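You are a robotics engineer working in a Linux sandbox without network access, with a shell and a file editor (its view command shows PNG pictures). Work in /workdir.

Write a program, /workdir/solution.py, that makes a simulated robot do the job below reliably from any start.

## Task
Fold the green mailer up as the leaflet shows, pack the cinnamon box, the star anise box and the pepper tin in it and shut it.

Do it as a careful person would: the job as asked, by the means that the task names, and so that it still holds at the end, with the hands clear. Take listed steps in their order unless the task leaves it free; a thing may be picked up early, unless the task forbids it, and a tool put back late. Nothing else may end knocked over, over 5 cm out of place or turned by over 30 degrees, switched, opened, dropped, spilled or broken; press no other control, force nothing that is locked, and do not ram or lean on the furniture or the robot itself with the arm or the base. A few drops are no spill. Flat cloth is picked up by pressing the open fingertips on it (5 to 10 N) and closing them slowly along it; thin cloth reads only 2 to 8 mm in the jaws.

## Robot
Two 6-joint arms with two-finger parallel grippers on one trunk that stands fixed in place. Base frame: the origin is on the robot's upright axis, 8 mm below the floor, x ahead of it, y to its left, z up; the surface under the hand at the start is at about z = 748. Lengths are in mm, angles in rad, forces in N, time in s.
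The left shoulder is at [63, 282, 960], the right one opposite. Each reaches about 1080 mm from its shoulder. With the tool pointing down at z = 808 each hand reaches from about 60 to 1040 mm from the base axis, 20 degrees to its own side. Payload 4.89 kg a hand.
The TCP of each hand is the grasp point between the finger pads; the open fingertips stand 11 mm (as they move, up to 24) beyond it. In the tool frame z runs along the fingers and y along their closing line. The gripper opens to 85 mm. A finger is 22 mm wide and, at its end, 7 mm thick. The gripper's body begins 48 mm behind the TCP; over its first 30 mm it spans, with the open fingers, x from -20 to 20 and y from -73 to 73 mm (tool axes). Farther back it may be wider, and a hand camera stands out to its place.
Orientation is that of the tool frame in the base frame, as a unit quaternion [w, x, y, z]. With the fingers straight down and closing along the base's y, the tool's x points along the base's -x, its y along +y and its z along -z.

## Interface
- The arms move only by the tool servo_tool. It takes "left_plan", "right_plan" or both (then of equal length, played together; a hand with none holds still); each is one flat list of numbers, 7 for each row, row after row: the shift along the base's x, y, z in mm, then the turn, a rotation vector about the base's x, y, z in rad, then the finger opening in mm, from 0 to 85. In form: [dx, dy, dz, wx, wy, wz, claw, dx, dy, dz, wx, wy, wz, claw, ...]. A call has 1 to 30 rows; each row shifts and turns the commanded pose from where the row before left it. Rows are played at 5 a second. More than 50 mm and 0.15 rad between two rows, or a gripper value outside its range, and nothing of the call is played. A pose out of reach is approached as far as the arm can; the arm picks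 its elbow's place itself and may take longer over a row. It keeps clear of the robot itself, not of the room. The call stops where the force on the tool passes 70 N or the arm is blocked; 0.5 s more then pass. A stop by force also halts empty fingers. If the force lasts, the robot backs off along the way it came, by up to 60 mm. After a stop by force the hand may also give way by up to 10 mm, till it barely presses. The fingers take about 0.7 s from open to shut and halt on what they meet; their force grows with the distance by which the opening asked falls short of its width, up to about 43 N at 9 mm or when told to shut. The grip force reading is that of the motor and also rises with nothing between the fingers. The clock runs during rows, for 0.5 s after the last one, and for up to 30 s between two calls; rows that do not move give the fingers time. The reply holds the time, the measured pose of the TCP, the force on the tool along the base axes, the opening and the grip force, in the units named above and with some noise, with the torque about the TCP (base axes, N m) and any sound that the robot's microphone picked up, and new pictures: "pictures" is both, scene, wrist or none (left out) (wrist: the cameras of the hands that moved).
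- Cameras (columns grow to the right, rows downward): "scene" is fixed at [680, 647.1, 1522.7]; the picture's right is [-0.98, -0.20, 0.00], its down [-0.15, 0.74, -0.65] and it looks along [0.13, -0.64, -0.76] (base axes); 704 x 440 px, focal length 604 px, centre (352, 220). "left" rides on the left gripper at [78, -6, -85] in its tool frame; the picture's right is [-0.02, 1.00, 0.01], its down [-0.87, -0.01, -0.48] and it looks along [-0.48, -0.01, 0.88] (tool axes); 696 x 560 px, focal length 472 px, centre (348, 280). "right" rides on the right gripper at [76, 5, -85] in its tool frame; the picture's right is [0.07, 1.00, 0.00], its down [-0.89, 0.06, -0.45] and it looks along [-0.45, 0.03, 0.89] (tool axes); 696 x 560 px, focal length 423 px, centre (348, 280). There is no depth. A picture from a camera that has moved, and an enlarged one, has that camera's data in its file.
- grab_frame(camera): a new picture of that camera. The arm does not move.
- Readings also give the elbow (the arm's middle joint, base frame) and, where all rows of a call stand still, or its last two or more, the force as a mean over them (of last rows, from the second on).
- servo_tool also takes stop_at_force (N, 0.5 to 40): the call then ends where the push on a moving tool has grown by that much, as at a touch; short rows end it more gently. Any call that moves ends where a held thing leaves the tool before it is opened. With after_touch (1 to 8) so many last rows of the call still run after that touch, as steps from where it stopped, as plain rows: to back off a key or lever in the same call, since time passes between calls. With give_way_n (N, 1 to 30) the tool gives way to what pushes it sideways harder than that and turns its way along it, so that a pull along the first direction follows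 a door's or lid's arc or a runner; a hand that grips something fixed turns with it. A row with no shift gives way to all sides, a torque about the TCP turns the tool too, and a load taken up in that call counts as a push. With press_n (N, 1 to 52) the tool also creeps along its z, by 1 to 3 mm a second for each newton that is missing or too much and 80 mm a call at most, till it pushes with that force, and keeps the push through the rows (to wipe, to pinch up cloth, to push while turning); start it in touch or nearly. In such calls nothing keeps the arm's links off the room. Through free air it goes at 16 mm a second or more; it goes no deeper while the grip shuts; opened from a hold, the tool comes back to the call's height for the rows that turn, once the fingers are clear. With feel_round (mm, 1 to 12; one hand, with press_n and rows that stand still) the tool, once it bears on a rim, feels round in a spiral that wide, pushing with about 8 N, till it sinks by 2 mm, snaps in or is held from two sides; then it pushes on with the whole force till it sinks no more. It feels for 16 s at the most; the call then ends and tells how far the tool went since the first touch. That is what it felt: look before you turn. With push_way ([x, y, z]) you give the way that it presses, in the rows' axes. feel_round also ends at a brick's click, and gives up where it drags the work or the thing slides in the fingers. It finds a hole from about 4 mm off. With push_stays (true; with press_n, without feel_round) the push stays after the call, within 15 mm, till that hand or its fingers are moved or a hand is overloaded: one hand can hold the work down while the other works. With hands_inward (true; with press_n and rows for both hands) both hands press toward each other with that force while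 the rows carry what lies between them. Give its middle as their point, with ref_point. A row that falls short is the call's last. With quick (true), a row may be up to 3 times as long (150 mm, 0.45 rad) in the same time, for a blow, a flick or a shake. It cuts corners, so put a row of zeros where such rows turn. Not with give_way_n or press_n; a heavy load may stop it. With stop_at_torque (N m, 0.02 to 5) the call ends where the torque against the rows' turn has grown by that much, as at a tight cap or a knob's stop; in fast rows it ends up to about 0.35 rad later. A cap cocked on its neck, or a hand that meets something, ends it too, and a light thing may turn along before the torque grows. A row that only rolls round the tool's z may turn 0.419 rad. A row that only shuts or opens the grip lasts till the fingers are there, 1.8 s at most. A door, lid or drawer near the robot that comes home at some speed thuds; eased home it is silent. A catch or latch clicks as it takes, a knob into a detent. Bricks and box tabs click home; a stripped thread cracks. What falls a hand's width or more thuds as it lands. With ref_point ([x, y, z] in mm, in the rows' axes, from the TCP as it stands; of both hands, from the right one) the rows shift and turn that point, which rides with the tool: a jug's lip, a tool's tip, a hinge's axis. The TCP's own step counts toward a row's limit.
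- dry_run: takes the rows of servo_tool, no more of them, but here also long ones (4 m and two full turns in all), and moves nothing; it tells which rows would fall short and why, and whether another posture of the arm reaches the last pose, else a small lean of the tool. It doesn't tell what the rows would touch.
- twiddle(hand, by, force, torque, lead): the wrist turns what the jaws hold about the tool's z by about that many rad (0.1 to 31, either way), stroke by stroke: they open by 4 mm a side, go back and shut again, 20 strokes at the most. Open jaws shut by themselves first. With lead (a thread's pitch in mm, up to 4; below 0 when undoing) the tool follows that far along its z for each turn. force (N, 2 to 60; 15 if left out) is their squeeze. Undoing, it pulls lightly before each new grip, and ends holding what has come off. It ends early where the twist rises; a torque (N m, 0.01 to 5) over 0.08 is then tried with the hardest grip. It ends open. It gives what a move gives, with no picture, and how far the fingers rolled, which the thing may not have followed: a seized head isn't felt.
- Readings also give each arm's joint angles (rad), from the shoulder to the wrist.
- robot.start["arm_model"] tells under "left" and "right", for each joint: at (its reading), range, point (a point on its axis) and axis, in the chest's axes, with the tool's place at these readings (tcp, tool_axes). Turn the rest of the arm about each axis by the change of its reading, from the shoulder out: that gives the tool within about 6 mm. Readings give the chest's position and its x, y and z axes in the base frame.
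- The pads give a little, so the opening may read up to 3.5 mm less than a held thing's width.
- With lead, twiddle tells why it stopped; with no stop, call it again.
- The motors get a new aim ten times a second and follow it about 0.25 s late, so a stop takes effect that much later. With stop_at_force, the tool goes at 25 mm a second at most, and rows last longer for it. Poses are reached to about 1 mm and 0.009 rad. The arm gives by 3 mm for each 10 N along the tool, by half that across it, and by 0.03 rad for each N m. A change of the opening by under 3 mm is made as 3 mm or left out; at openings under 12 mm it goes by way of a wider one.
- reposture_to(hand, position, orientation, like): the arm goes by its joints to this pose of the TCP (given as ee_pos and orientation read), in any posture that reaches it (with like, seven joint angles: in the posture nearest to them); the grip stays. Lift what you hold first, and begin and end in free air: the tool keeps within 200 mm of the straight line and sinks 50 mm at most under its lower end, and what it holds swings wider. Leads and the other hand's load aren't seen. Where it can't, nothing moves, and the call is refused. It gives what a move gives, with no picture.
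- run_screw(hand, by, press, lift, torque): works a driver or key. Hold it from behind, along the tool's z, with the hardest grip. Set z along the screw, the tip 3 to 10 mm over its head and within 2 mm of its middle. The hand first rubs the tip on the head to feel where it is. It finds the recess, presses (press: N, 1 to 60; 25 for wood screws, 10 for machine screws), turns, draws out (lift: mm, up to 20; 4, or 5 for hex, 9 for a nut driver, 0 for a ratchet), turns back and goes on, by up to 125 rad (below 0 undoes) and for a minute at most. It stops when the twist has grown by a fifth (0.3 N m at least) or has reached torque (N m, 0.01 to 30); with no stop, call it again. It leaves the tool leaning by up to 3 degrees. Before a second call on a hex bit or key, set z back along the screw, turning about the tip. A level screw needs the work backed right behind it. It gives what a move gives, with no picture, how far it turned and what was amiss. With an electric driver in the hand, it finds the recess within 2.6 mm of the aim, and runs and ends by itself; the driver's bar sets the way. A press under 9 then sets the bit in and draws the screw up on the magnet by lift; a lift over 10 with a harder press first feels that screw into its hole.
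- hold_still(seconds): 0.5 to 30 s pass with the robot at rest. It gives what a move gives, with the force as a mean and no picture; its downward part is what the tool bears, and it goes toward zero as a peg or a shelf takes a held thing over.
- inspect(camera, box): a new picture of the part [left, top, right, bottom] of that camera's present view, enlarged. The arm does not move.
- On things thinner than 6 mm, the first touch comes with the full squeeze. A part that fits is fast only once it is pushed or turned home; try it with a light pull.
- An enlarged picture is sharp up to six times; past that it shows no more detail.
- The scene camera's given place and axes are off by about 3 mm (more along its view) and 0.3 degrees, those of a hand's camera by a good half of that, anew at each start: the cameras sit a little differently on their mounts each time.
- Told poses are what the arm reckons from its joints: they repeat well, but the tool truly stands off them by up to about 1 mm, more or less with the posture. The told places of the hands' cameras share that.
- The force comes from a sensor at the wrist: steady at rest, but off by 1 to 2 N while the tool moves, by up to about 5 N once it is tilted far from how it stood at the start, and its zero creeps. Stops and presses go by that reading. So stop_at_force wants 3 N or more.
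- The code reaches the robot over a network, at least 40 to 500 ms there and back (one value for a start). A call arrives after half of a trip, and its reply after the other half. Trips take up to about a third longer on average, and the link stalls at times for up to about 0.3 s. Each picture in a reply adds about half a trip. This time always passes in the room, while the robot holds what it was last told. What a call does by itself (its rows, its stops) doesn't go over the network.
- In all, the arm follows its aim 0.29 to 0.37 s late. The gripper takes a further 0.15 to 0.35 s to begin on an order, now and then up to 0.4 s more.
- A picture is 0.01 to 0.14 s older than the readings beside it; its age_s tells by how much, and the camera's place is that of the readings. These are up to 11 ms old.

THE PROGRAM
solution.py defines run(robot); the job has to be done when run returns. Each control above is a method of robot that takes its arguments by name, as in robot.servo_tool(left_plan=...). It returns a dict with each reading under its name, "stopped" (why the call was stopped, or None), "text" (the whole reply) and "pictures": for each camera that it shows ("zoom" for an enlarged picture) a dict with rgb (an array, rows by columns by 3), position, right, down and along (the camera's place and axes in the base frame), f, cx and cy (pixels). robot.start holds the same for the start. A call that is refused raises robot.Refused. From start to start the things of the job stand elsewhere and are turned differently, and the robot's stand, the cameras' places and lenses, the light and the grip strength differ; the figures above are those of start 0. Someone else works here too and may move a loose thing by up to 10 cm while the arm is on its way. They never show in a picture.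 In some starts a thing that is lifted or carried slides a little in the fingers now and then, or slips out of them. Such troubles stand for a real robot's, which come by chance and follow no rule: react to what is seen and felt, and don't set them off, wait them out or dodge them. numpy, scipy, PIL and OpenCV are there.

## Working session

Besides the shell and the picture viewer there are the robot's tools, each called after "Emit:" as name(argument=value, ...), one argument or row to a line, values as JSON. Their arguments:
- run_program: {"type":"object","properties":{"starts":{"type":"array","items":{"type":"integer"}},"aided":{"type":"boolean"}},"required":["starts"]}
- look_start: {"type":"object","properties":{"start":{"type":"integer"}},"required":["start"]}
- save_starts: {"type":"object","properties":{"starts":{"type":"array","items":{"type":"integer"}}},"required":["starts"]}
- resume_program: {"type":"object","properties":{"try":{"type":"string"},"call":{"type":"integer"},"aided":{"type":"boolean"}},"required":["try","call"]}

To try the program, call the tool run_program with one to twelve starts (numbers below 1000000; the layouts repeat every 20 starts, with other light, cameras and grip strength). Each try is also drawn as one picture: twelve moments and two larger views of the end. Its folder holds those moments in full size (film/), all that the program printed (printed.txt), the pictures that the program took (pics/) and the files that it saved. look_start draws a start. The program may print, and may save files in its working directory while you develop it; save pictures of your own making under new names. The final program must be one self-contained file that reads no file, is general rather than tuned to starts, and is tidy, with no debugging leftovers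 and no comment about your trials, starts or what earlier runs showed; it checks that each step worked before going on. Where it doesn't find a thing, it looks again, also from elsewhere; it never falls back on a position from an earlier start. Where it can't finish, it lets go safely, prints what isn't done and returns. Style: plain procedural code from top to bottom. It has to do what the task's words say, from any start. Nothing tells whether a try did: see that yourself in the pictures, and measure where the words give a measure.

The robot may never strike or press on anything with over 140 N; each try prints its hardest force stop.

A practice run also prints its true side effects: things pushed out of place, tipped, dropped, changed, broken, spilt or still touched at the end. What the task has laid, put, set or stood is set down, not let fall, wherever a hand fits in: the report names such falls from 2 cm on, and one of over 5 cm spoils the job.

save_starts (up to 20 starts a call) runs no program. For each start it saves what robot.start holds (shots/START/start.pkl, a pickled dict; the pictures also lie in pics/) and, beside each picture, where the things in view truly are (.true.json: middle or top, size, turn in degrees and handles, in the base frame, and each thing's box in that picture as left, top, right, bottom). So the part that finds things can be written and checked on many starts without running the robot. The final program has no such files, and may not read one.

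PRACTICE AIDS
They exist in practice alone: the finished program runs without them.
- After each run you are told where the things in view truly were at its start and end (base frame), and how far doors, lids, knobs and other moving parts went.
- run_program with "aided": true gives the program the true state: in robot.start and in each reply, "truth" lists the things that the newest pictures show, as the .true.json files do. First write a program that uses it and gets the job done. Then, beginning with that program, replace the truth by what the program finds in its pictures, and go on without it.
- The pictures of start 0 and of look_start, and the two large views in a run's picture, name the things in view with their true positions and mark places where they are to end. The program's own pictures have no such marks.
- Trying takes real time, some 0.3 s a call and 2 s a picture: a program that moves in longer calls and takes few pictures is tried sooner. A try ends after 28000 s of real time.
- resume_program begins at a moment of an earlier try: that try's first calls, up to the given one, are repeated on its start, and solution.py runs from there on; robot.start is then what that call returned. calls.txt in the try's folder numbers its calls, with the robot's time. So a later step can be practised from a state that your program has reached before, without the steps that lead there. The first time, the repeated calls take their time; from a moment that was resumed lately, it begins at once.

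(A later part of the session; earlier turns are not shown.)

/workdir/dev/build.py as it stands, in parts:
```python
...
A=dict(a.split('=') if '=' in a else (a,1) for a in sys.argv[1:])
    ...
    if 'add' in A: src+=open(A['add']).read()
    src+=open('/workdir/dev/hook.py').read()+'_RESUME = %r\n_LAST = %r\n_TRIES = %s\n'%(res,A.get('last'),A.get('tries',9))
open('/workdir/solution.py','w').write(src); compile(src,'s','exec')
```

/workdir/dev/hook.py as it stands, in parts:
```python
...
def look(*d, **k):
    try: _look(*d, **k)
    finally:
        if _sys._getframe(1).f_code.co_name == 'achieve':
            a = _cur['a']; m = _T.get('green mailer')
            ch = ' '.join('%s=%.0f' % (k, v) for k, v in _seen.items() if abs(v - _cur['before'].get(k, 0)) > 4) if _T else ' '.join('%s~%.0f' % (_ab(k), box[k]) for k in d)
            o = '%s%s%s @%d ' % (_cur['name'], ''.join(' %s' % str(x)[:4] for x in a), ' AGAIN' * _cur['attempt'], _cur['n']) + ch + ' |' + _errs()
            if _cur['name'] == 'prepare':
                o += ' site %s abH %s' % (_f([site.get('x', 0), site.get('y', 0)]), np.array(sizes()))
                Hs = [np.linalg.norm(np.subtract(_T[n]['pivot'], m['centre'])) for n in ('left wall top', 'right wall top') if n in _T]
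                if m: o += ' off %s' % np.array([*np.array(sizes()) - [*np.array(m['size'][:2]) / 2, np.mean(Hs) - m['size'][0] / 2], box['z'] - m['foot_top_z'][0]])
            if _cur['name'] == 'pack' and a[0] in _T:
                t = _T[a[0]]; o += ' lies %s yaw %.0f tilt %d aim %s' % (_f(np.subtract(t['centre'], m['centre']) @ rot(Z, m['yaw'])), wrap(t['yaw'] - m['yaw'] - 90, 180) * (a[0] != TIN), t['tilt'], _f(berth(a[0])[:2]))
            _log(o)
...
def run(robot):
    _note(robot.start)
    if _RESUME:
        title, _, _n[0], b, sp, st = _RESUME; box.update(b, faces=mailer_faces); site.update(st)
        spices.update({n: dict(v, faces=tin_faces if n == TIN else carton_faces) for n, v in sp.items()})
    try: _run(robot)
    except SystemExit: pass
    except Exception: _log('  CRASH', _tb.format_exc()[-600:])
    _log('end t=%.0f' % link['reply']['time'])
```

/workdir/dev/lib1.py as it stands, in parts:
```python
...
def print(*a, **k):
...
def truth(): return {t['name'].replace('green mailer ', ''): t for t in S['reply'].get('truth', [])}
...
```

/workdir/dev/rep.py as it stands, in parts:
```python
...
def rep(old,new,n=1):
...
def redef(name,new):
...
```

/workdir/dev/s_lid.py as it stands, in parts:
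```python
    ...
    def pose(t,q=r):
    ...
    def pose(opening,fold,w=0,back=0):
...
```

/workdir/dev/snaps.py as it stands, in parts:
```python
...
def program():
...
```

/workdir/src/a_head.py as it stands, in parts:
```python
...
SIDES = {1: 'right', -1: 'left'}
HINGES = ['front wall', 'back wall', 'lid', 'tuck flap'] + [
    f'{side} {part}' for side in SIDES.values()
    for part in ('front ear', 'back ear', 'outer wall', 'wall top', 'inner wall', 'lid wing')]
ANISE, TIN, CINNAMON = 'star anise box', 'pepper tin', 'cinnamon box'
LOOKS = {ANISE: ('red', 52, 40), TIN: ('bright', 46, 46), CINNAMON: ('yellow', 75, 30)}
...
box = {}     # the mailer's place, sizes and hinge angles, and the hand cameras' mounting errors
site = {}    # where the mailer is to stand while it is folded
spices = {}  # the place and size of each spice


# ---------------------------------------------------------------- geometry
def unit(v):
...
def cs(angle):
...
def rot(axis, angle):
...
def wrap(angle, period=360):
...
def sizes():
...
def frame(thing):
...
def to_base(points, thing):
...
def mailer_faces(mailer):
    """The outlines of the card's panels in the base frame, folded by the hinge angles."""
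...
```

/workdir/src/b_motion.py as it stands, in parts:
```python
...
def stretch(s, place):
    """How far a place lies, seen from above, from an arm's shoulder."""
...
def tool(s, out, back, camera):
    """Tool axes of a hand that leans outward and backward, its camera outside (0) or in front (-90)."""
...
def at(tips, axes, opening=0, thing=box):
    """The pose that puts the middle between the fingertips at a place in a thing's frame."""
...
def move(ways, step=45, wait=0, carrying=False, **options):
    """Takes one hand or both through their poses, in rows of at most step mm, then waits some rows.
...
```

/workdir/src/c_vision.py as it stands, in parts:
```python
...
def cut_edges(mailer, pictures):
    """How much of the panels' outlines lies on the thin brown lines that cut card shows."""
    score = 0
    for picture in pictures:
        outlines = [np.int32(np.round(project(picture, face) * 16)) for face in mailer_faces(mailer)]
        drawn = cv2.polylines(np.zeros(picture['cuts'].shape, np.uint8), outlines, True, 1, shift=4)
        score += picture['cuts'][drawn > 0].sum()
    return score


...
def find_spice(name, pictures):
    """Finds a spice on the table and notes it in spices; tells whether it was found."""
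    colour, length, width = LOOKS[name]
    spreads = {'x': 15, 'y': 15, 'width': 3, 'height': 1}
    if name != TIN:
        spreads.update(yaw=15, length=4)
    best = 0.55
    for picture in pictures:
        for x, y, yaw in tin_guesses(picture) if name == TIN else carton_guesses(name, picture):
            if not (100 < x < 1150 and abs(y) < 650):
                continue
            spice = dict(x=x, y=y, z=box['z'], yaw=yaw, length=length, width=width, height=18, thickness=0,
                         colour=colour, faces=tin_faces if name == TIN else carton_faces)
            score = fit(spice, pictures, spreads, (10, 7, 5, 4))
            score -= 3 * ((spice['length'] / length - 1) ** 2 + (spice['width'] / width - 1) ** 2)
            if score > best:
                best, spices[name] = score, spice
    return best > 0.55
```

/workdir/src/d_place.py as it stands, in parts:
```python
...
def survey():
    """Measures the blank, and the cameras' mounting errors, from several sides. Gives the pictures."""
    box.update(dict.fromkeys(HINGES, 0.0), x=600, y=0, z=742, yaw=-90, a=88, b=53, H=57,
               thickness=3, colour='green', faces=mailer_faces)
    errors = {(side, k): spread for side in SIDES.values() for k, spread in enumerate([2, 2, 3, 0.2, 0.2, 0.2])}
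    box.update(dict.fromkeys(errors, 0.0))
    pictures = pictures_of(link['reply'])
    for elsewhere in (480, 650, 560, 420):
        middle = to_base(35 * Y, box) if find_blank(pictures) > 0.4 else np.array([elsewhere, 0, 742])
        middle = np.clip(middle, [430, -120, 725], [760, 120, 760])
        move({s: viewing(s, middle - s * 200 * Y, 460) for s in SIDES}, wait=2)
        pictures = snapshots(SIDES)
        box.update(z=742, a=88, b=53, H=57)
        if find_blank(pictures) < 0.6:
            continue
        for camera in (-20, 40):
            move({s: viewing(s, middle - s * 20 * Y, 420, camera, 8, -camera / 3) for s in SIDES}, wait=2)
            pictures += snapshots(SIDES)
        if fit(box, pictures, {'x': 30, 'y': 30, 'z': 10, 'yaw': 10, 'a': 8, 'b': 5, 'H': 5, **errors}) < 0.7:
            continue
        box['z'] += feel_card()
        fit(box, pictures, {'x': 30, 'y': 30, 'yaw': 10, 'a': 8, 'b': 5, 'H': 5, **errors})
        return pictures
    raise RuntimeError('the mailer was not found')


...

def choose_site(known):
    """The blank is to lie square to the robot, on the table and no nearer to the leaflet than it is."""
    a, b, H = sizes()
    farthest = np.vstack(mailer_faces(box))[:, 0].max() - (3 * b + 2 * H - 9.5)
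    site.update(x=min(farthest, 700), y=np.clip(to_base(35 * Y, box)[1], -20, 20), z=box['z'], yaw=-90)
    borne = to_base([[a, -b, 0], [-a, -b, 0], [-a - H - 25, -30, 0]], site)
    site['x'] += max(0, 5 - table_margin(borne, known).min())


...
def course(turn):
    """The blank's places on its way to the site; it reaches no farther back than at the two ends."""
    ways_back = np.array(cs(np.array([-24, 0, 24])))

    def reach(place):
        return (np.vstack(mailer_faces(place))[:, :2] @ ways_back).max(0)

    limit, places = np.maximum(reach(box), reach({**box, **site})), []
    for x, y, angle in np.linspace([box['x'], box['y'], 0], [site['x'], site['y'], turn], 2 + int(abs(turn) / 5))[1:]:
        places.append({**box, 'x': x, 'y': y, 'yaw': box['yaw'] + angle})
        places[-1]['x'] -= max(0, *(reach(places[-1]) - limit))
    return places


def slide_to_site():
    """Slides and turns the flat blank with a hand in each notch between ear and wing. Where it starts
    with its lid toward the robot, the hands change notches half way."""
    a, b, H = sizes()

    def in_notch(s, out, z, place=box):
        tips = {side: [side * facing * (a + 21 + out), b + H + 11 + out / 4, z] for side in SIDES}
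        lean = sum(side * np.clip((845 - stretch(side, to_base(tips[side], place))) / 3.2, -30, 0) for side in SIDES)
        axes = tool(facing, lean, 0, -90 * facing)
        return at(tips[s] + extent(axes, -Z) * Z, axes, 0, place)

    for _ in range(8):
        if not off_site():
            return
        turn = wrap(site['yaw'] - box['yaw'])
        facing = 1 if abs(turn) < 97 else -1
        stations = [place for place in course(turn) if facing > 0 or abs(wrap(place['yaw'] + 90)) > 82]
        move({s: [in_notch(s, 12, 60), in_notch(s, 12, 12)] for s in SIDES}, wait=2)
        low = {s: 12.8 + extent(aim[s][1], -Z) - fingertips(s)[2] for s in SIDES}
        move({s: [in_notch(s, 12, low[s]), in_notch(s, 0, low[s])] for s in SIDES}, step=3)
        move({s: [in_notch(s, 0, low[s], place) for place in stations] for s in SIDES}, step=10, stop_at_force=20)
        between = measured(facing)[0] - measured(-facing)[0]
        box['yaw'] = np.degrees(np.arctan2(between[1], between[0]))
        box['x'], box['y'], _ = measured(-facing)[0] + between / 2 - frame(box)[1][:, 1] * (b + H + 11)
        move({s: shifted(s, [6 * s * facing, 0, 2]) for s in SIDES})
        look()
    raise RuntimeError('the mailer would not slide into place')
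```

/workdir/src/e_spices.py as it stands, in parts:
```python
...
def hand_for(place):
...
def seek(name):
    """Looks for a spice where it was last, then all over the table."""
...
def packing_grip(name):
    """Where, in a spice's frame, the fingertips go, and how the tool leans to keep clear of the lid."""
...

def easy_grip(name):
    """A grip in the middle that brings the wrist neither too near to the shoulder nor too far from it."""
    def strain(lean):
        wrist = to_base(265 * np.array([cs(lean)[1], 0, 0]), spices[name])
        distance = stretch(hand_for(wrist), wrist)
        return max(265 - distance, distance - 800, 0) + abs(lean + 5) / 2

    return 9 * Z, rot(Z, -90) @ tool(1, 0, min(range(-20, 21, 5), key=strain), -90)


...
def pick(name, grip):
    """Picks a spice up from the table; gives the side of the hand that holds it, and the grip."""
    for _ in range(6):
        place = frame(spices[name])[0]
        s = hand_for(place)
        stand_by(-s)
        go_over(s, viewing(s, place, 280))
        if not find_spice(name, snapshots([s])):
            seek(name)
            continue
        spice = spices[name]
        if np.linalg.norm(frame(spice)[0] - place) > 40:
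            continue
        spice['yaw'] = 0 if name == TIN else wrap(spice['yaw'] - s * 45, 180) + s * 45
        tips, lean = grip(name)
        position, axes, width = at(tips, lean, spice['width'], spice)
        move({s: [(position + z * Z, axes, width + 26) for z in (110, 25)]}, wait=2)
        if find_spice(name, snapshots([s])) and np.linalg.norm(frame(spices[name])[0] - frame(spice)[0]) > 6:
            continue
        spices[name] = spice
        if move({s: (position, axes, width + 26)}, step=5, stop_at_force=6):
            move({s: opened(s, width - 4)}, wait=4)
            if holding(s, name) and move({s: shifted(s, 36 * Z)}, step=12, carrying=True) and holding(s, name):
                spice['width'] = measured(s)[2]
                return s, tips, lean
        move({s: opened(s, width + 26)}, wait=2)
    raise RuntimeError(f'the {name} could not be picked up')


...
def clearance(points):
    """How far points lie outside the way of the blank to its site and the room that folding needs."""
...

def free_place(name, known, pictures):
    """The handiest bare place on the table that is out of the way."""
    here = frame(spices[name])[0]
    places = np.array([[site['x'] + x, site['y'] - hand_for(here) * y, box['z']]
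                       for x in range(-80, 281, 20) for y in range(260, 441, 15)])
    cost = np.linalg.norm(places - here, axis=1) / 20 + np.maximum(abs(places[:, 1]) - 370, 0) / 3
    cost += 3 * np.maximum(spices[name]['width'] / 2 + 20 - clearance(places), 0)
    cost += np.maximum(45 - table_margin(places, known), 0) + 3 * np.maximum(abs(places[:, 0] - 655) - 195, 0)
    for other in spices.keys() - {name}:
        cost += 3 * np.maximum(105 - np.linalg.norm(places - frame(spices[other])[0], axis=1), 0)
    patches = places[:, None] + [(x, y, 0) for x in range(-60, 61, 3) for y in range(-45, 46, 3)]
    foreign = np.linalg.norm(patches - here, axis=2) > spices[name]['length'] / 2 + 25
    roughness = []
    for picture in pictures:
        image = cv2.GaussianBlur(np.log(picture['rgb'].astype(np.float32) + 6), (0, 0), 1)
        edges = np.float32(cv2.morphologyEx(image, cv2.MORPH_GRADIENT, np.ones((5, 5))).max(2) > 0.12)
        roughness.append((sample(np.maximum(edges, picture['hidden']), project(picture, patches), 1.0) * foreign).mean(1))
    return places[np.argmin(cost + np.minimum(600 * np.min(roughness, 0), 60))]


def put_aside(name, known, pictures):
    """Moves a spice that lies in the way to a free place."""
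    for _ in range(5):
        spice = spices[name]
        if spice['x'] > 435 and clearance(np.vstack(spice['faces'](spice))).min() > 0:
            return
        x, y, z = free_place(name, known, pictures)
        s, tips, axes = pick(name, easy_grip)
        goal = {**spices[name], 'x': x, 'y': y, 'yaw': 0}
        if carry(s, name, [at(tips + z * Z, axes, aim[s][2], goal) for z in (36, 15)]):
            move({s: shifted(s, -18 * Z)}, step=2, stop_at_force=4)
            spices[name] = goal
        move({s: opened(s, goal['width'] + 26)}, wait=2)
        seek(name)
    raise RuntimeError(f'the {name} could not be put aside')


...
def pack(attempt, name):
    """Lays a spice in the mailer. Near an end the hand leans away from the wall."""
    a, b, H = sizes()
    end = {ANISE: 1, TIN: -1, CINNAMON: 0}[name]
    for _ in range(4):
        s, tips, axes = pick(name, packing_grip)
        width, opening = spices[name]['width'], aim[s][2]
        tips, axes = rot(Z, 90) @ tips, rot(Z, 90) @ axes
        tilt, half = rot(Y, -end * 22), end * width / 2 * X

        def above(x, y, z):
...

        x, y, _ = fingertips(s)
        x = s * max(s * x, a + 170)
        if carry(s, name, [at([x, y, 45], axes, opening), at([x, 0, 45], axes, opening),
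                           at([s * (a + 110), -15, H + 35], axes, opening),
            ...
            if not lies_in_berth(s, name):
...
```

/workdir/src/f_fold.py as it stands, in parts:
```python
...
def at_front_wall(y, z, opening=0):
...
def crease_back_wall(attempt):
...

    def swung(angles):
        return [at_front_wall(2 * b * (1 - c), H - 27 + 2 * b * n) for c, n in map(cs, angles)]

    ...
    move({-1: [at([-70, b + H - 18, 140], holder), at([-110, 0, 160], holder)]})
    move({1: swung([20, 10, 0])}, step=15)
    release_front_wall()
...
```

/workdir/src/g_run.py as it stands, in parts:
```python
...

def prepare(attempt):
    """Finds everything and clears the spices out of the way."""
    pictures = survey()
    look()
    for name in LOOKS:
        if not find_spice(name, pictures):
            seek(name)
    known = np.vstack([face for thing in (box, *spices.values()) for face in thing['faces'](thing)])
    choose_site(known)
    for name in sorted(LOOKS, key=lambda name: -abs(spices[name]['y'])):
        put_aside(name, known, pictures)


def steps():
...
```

View /workdir/dev/v.png

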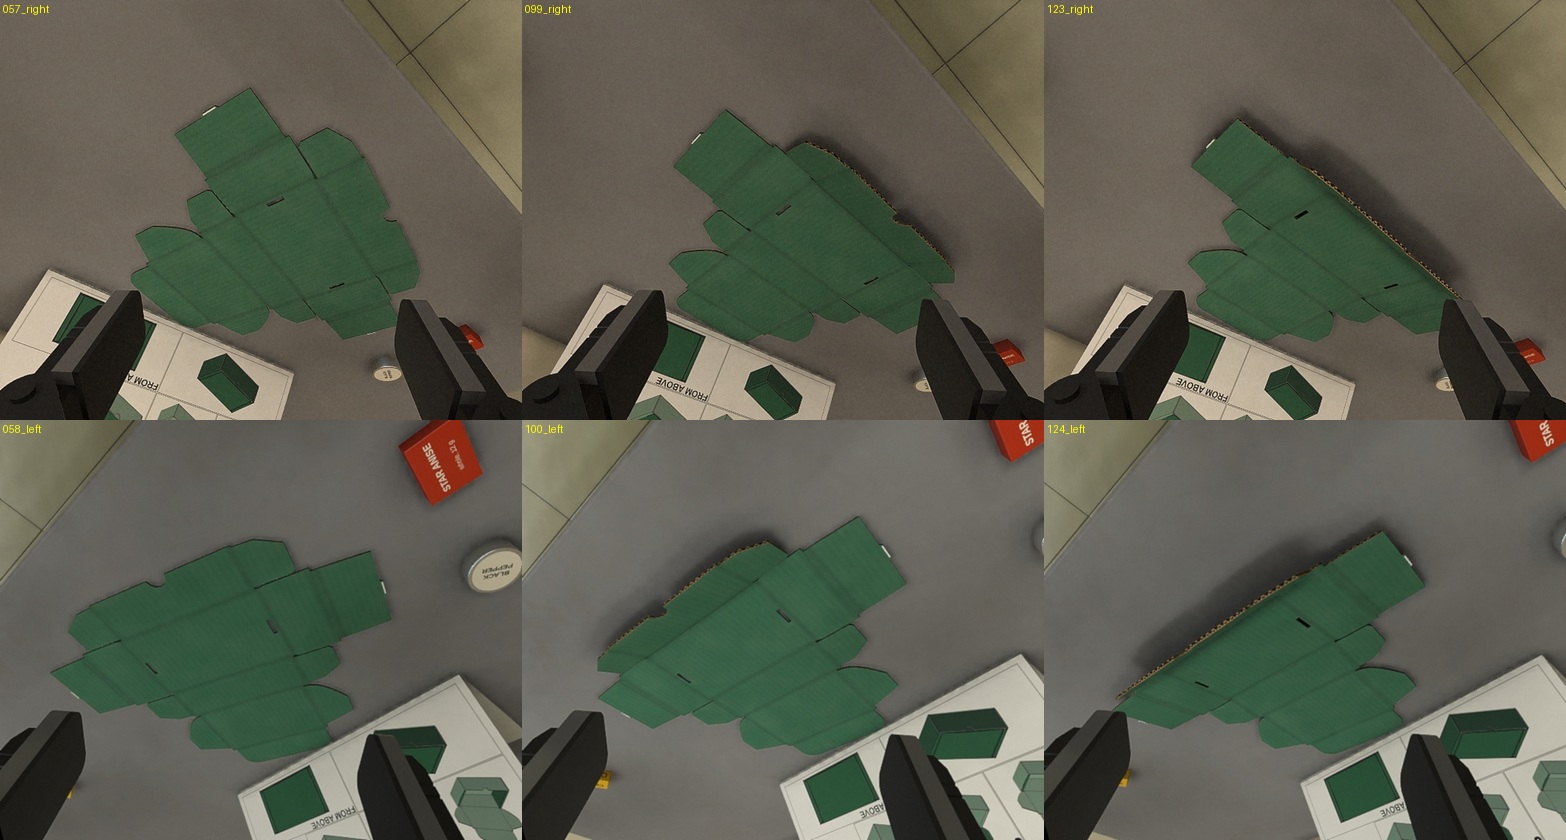

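```bash
cd /workdir && python3 - <<'E'
import sys; sys.path.insert(0,'dev')
from rep import *
redef('stretch','''
def from_shoulder(s, place):
    """The way, seen from above, from the upright axis of an arm to a place."""
    return (place - [60, -s * 420, 0]) * [1, 1, 0]


def strain(s, pose):
    """How far a pose takes the wrist too near to the arm's upright axis or too far from it."""
    distance = np.linalg.norm(from_shoulder(s, pose[0] - 245 * pose[1][:, 2]))
    return max(300 - distance, distance - 885, 0)
''')
rep('''        lean = sum(side * np.clip((845 - stretch(side, to_base(tips[side], place))) / 3.2, -30, 0) for side in SIDES)
        axes = tool(facing, lean, 0, -90 * facing)
''','''        ways = {side: from_shoulder(side, to_base(tips[side], place)) @ frame(place)[1] for side in SIDES}
        leans = {side: np.clip((890 - np.linalg.norm(way)) / 4.2, -30, 0) * unit(way) for side, way in ways.items()}
        axes = tool(1, leans[1][0] + leans[-1][0], leans[s][1], -90 * facing)
''')
rep('''    with its lid toward the robot, the hands change notches half way."""''','''    with its lid toward the robot, the hands change notches half way. They lean to reach a far notch."""''')
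redef('choose_site','''
def reach_back(place):
    """How far the blank reaches toward the leaflet, whichever way that may be turned."""
    return (np.vstack(mailer_faces({**box, **place}))[:, :2] @ [[1, 1, 1], [-0.45, 0, 0.45]]).max(0)


def choose_site():
    """The blank is to lie square to the robot, on the table and no nearer to the leaflet than it is."""
    a, b, H = sizes()
    site.update(x=0, y=np.clip(to_base(35 * Y, box)[1], -20, 20), z=box['z'], yaw=-90)
    room = reach_back(box) - reach_back(site)
    site['x'] = min(room[1], np.clip(room.min(), 460, 700))
    borne = to_base([[a, -b, 0], [-a, -b, 0], [-a - H - 25, -30, 0]], site)
    site['x'] += max(0, 5 - table_margin(borne).min())
''')
rep('''    ways_back = np.array(cs(np.array([-24, 0, 24])))

    def reach(place):
        return (np.vstack(mailer_faces(place))[:, :2] @ ways_back).max(0)

    limit, places = np.maximum(reach(box), reach({**box, **site})), []''','''    limit, places = np.maximum(reach_back(box), reach_back(site)), []''')
rep("max(0, *(reach(places[-1]) - limit))","max(0, *(reach_back(places[-1]) - limit))")
redef('table_margin','''
def table_margin(points):
    """How far points lie behind any front edge that the table can have, given where things lay on it."""
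    normals = np.array(cs(np.arange(-24, 25, 6)))
    return (points[:, :2] @ normals - (table['points'][:, :2] @ normals).min(0)).min(1)
''')
rep("spices = {}  # the place and size of each spice\n","spices = {}  # the place and size of each spice\ntable = {}   # the first pictures of the table, and points that are known to lie on it\n")
rep("from several sides. Gives the pictures.","from several sides.")
rep('''        return pictures
    raise RuntimeError('the mailer was not found')''','''        table['pictures'] = pictures
        return
    raise RuntimeError('the mailer was not found')''')
redef('prepare','''
def prepare(attempt):
    """Finds everything and clears the spices out of the way."""
    survey()
    look()
    for name in LOOKS:
        if not find_spice(name, table['pictures']):
            seek(name)
    table['points'] = np.vstack([face for thing in (box, *spices.values()) for face in thing['faces'](thing)])
    choose_site()
    for name in sorted(LOOKS, key=lambda name: -abs(spices[name]['y'])):
        put_aside(name)
''')
rep("def free_place(name, known, pictures):","def free_place(name):")
rep("table_margin(places, known)","table_margin(places)")
rep('''    for picture in pictures:
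        image = cv2.GaussianBlur''','''    for picture in table['pictures']:
        image = cv2.GaussianBlur''')
rep("def put_aside(name, known, pictures):","def put_aside(name):")
rep("free_place(name, known, pictures)","free_place(name)")
rep('''    def swung(angles):
        return [at_front_wall(2 * b * (1 - c), H - 27 + 2 * b * n) for c, n in map(cs, angles)]''','''    def swung(angles, drawn=0):
        return [at_front_wall(2 * b * (1 - c) - drawn, H - 27 + 2 * b * n) for c, n in map(cs, angles)]''')
rep("    move({1: swung([20, 10, 0])}, step=15)","    move({1: swung([32, 20, 10], 30) + swung([0])}, step=12)")
E
python3 - <<'E'
import sys,glob,pickle; sys.path.insert(0,'/workdir/dev')
from snaps import *; from truth import truth
exec(program())
for n in range(20):
    T=truth(n); m=T['green mailer']; L=T.get('mailer leaflet'); H=57
    for d in glob.glob('/workdir/runs/04[2-9]*'):
        if int(d.split('start')[1])%20==n and glob.glob(d+'/snap*'):
            S=pickle.load(open(sorted(glob.glob(d+'/snap*'))[min(8,len(glob.glob(d+'/snap*'))-1)],'rb')); L=L or S['T'].get('mailer leaflet'); H=S['box']['H']
    box.update(dict.fromkeys(HINGES,0),x=m['centre'][0],y=m['centre'][1],z=0,yaw=m['yaw'],a=m['size'][0]/2,b=m['size'][1]/2,H=H,faces=mailer_faces)
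    sp=[dict(x=T[k]['centre'][0],y=T[k]['centre'][1],z=0,yaw=T[k]['yaw'],length=T[k]['size'][0],width=T[k]['size'][1],height=18,faces=tin_faces if k==TIN else carton_faces) for k in LOOKS]
    table['points']=np.vstack([f for t in (box,*sp) for f in t['faces'](t)]); choose_site()
    def gap(p):
        if not L: return -999
        Q=(np.vstack(mailer_faces({**box,**p}))-L['centre'])@rot(Z,L['yaw']); return (-L['size'][1]/2-Q[:,1])[abs(Q[:,0])<215].min()
    print(n,'site %.0f %.0f room %s gap %.0f > %.0f min %.0f'%(site['x'],site['y'],np.round(reach_back(box)-reach_back({**site,'x':0})),gap(box),gap(site),min(gap(p) for p in course(wrap(-90-box['yaw'])))),L and L['yaw'])
E
```

```text
0 site 635 6 room [639. 640. 635.] gap -999 > -999 min -999 None
1 site 531 -20 room [528. 562. 591.] gap -999 > -999 min -999 None
2 site 625 20 room [617. 665. 693.] gap -999 > -999 min -999 None
3 site 469 -19 room [509. 508. 469.] gap 15 > 54 min 20 -91.0
4 site 426 20 room [389. 426. 446.] gap 38 > 36 min 36 -84.0
5 site 354 20 room [347. 354. 361.] gap 70 > 73 min 73 -81.0
6 site 700 20 room [701. 737. 749.] gap -999 > -999 min -999 None
7 site 441 20 room [435. 441. 431.] gap 12 > 2 min 2 -99.0
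8 site 595 20 room [591. 650. 696.] gap -999 > -999 min -999 None
9 site 570 12 room [589. 589. 570.] gap 22 > 32 min 25 -103.0
10 site 740 20 room [753. 797. 805.] gap -999 > -999 min -999 None
11 site 431 -20 room [400. 431. 431.] gap 35 > 25 min 25 -95.0
12 site 556 -20 room [600. 566. 541.] gap 3 > 32 min 8 -105.0
13 site 648 20 room [648. 669. 666.] gap -999 > -999 min -999 None
14 site 657 20 room [657. 664. 667.] gap -999 > -999 min -999 None
15 site 436 -20 room [457. 436. 410.] gap 29 > 27 min 27 -92.0
16 site 389 -20 room [359. 389. 411.] gap 16 > 13 min 13 -91.0
17 site 700 -20 room [701. 703. 712.] gap -999 > -999 min -999 None
18 site 385 -2 room [368. 385. 386.] gap 90 > 88 min 88 -88.0
19 site 472 -20 room [505. 500. 472.] gap 38 > 62 min 46 -108.0
```

```bash
cd /workdir && python3 - <<'E'
import sys; sys.path.insert(0,'dev')
from rep import *
redef('easy_grip','''
def grip_strain(name, tips, axes):
    return strain(hand_for(frame(spices[name])[0]), at(tips, axes, 60, spices[name]))


def easy_grip(name):
    """A grip in the middle that leans no more than the arm's reach asks."""
    leans = sorted(range(-30, 31, 5), key=lambda lean: abs(lean + 5))
    return min([(9 * Z, rot(Z, -90) @ tool(1, 0, lean, -90)) for lean in leans],
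               key=lambda grip: grip_strain(name, *grip))
''')
rep('''        spice['yaw'] = 0 if name == TIN else wrap(spice['yaw'] - s * 45, 180) + s * 45
''','')
rep('''            if score > best:
                best, spices[name] = score, spice
''','''            if score > best:
                handy = 45 * hand_for(frame(spice)[0])
                best, spices[name] = score, {**spice, 'yaw': handy + wrap(spice['yaw'] - handy, 180)}
''')
rep('''    """Moves a spice that lies in the way to a free place."""''','''    """Moves a spice to a free place if it lies in the way or cannot be gripped for packing."""''')
rep("if spice['x'] > 435 and clearance(","if not grip_strain(name, *packing_grip(name)) and clearance(")
rep('''        s, tips, axes = pick(name, packing_grip)
''','''        if attempt:
            put_aside(name)
        s, tips, axes = pick(name, packing_grip)
''')
rep("[at([x, y, 45], axes, opening), at([x, 0, 45], axes, opening),","[at([x, max(y, 25), 45], axes, opening), at([x, 25, 45], axes, opening),")
rep('''        spices.update({n: dict(v,''','''        import os
        if os.path.exists(_TABLE): table.update(_pk.load(open(_TABLE, 'rb')))
        spices.update({n: dict(v,''')
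rep('''                o += ' site %s abH''','''                _pk.dump(dict(points=table.get('points'), pictures=[{k: p[k] for k in ('rgb', 'hidden', 'camera', 'position', 'axes', 'f', 'cx', 'cy')} for p in table.get('pictures', [])[:2]]), open('table.pkl', 'wb'))
                o += ' site %s abH''')
s=open('dev/build.py').read().replace("_TRIES = %s\\n'%(res,A.get('last'),A.get('tries',9))","_TRIES = %s\\n_TABLE = %r\\n'%(res,A.get('last'),A.get('tries',9),res and d+'/table.pkl')"); open('dev/build.py','w').write(s)
E
grep -n "stretch" src/*.py; python3 dev/build.py; timeout 550 python3 dev/smoke.py 4 10 2>&1 | cut -c1-400 | tail
```

```text
Trouble in trying to lift the front wall: the mailer would not slide into place
Trouble in trying to lift the front wall: the mailer would not slide into place
Trouble in trying to lift the front wall: the mailer would not slide into place
Stopped, since the tries to lift the front wall failed. Not done: lift the front wall, crease the back wall, raise the lid, make room for the hands, stand the back wall up, stand the front wall up, fold the right ears in, fold the left ears in, lift the left side, raise the left side, roll and lock the left side, lift the right side, raise the right side, roll and lock the right side, pack the sta
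4 t=396 calls=190 pics=73 end 409 7
Trouble in trying to lift the front wall: the mailer would not slide into place
10 t=1036 calls=422 pics=96 end 734 19
```

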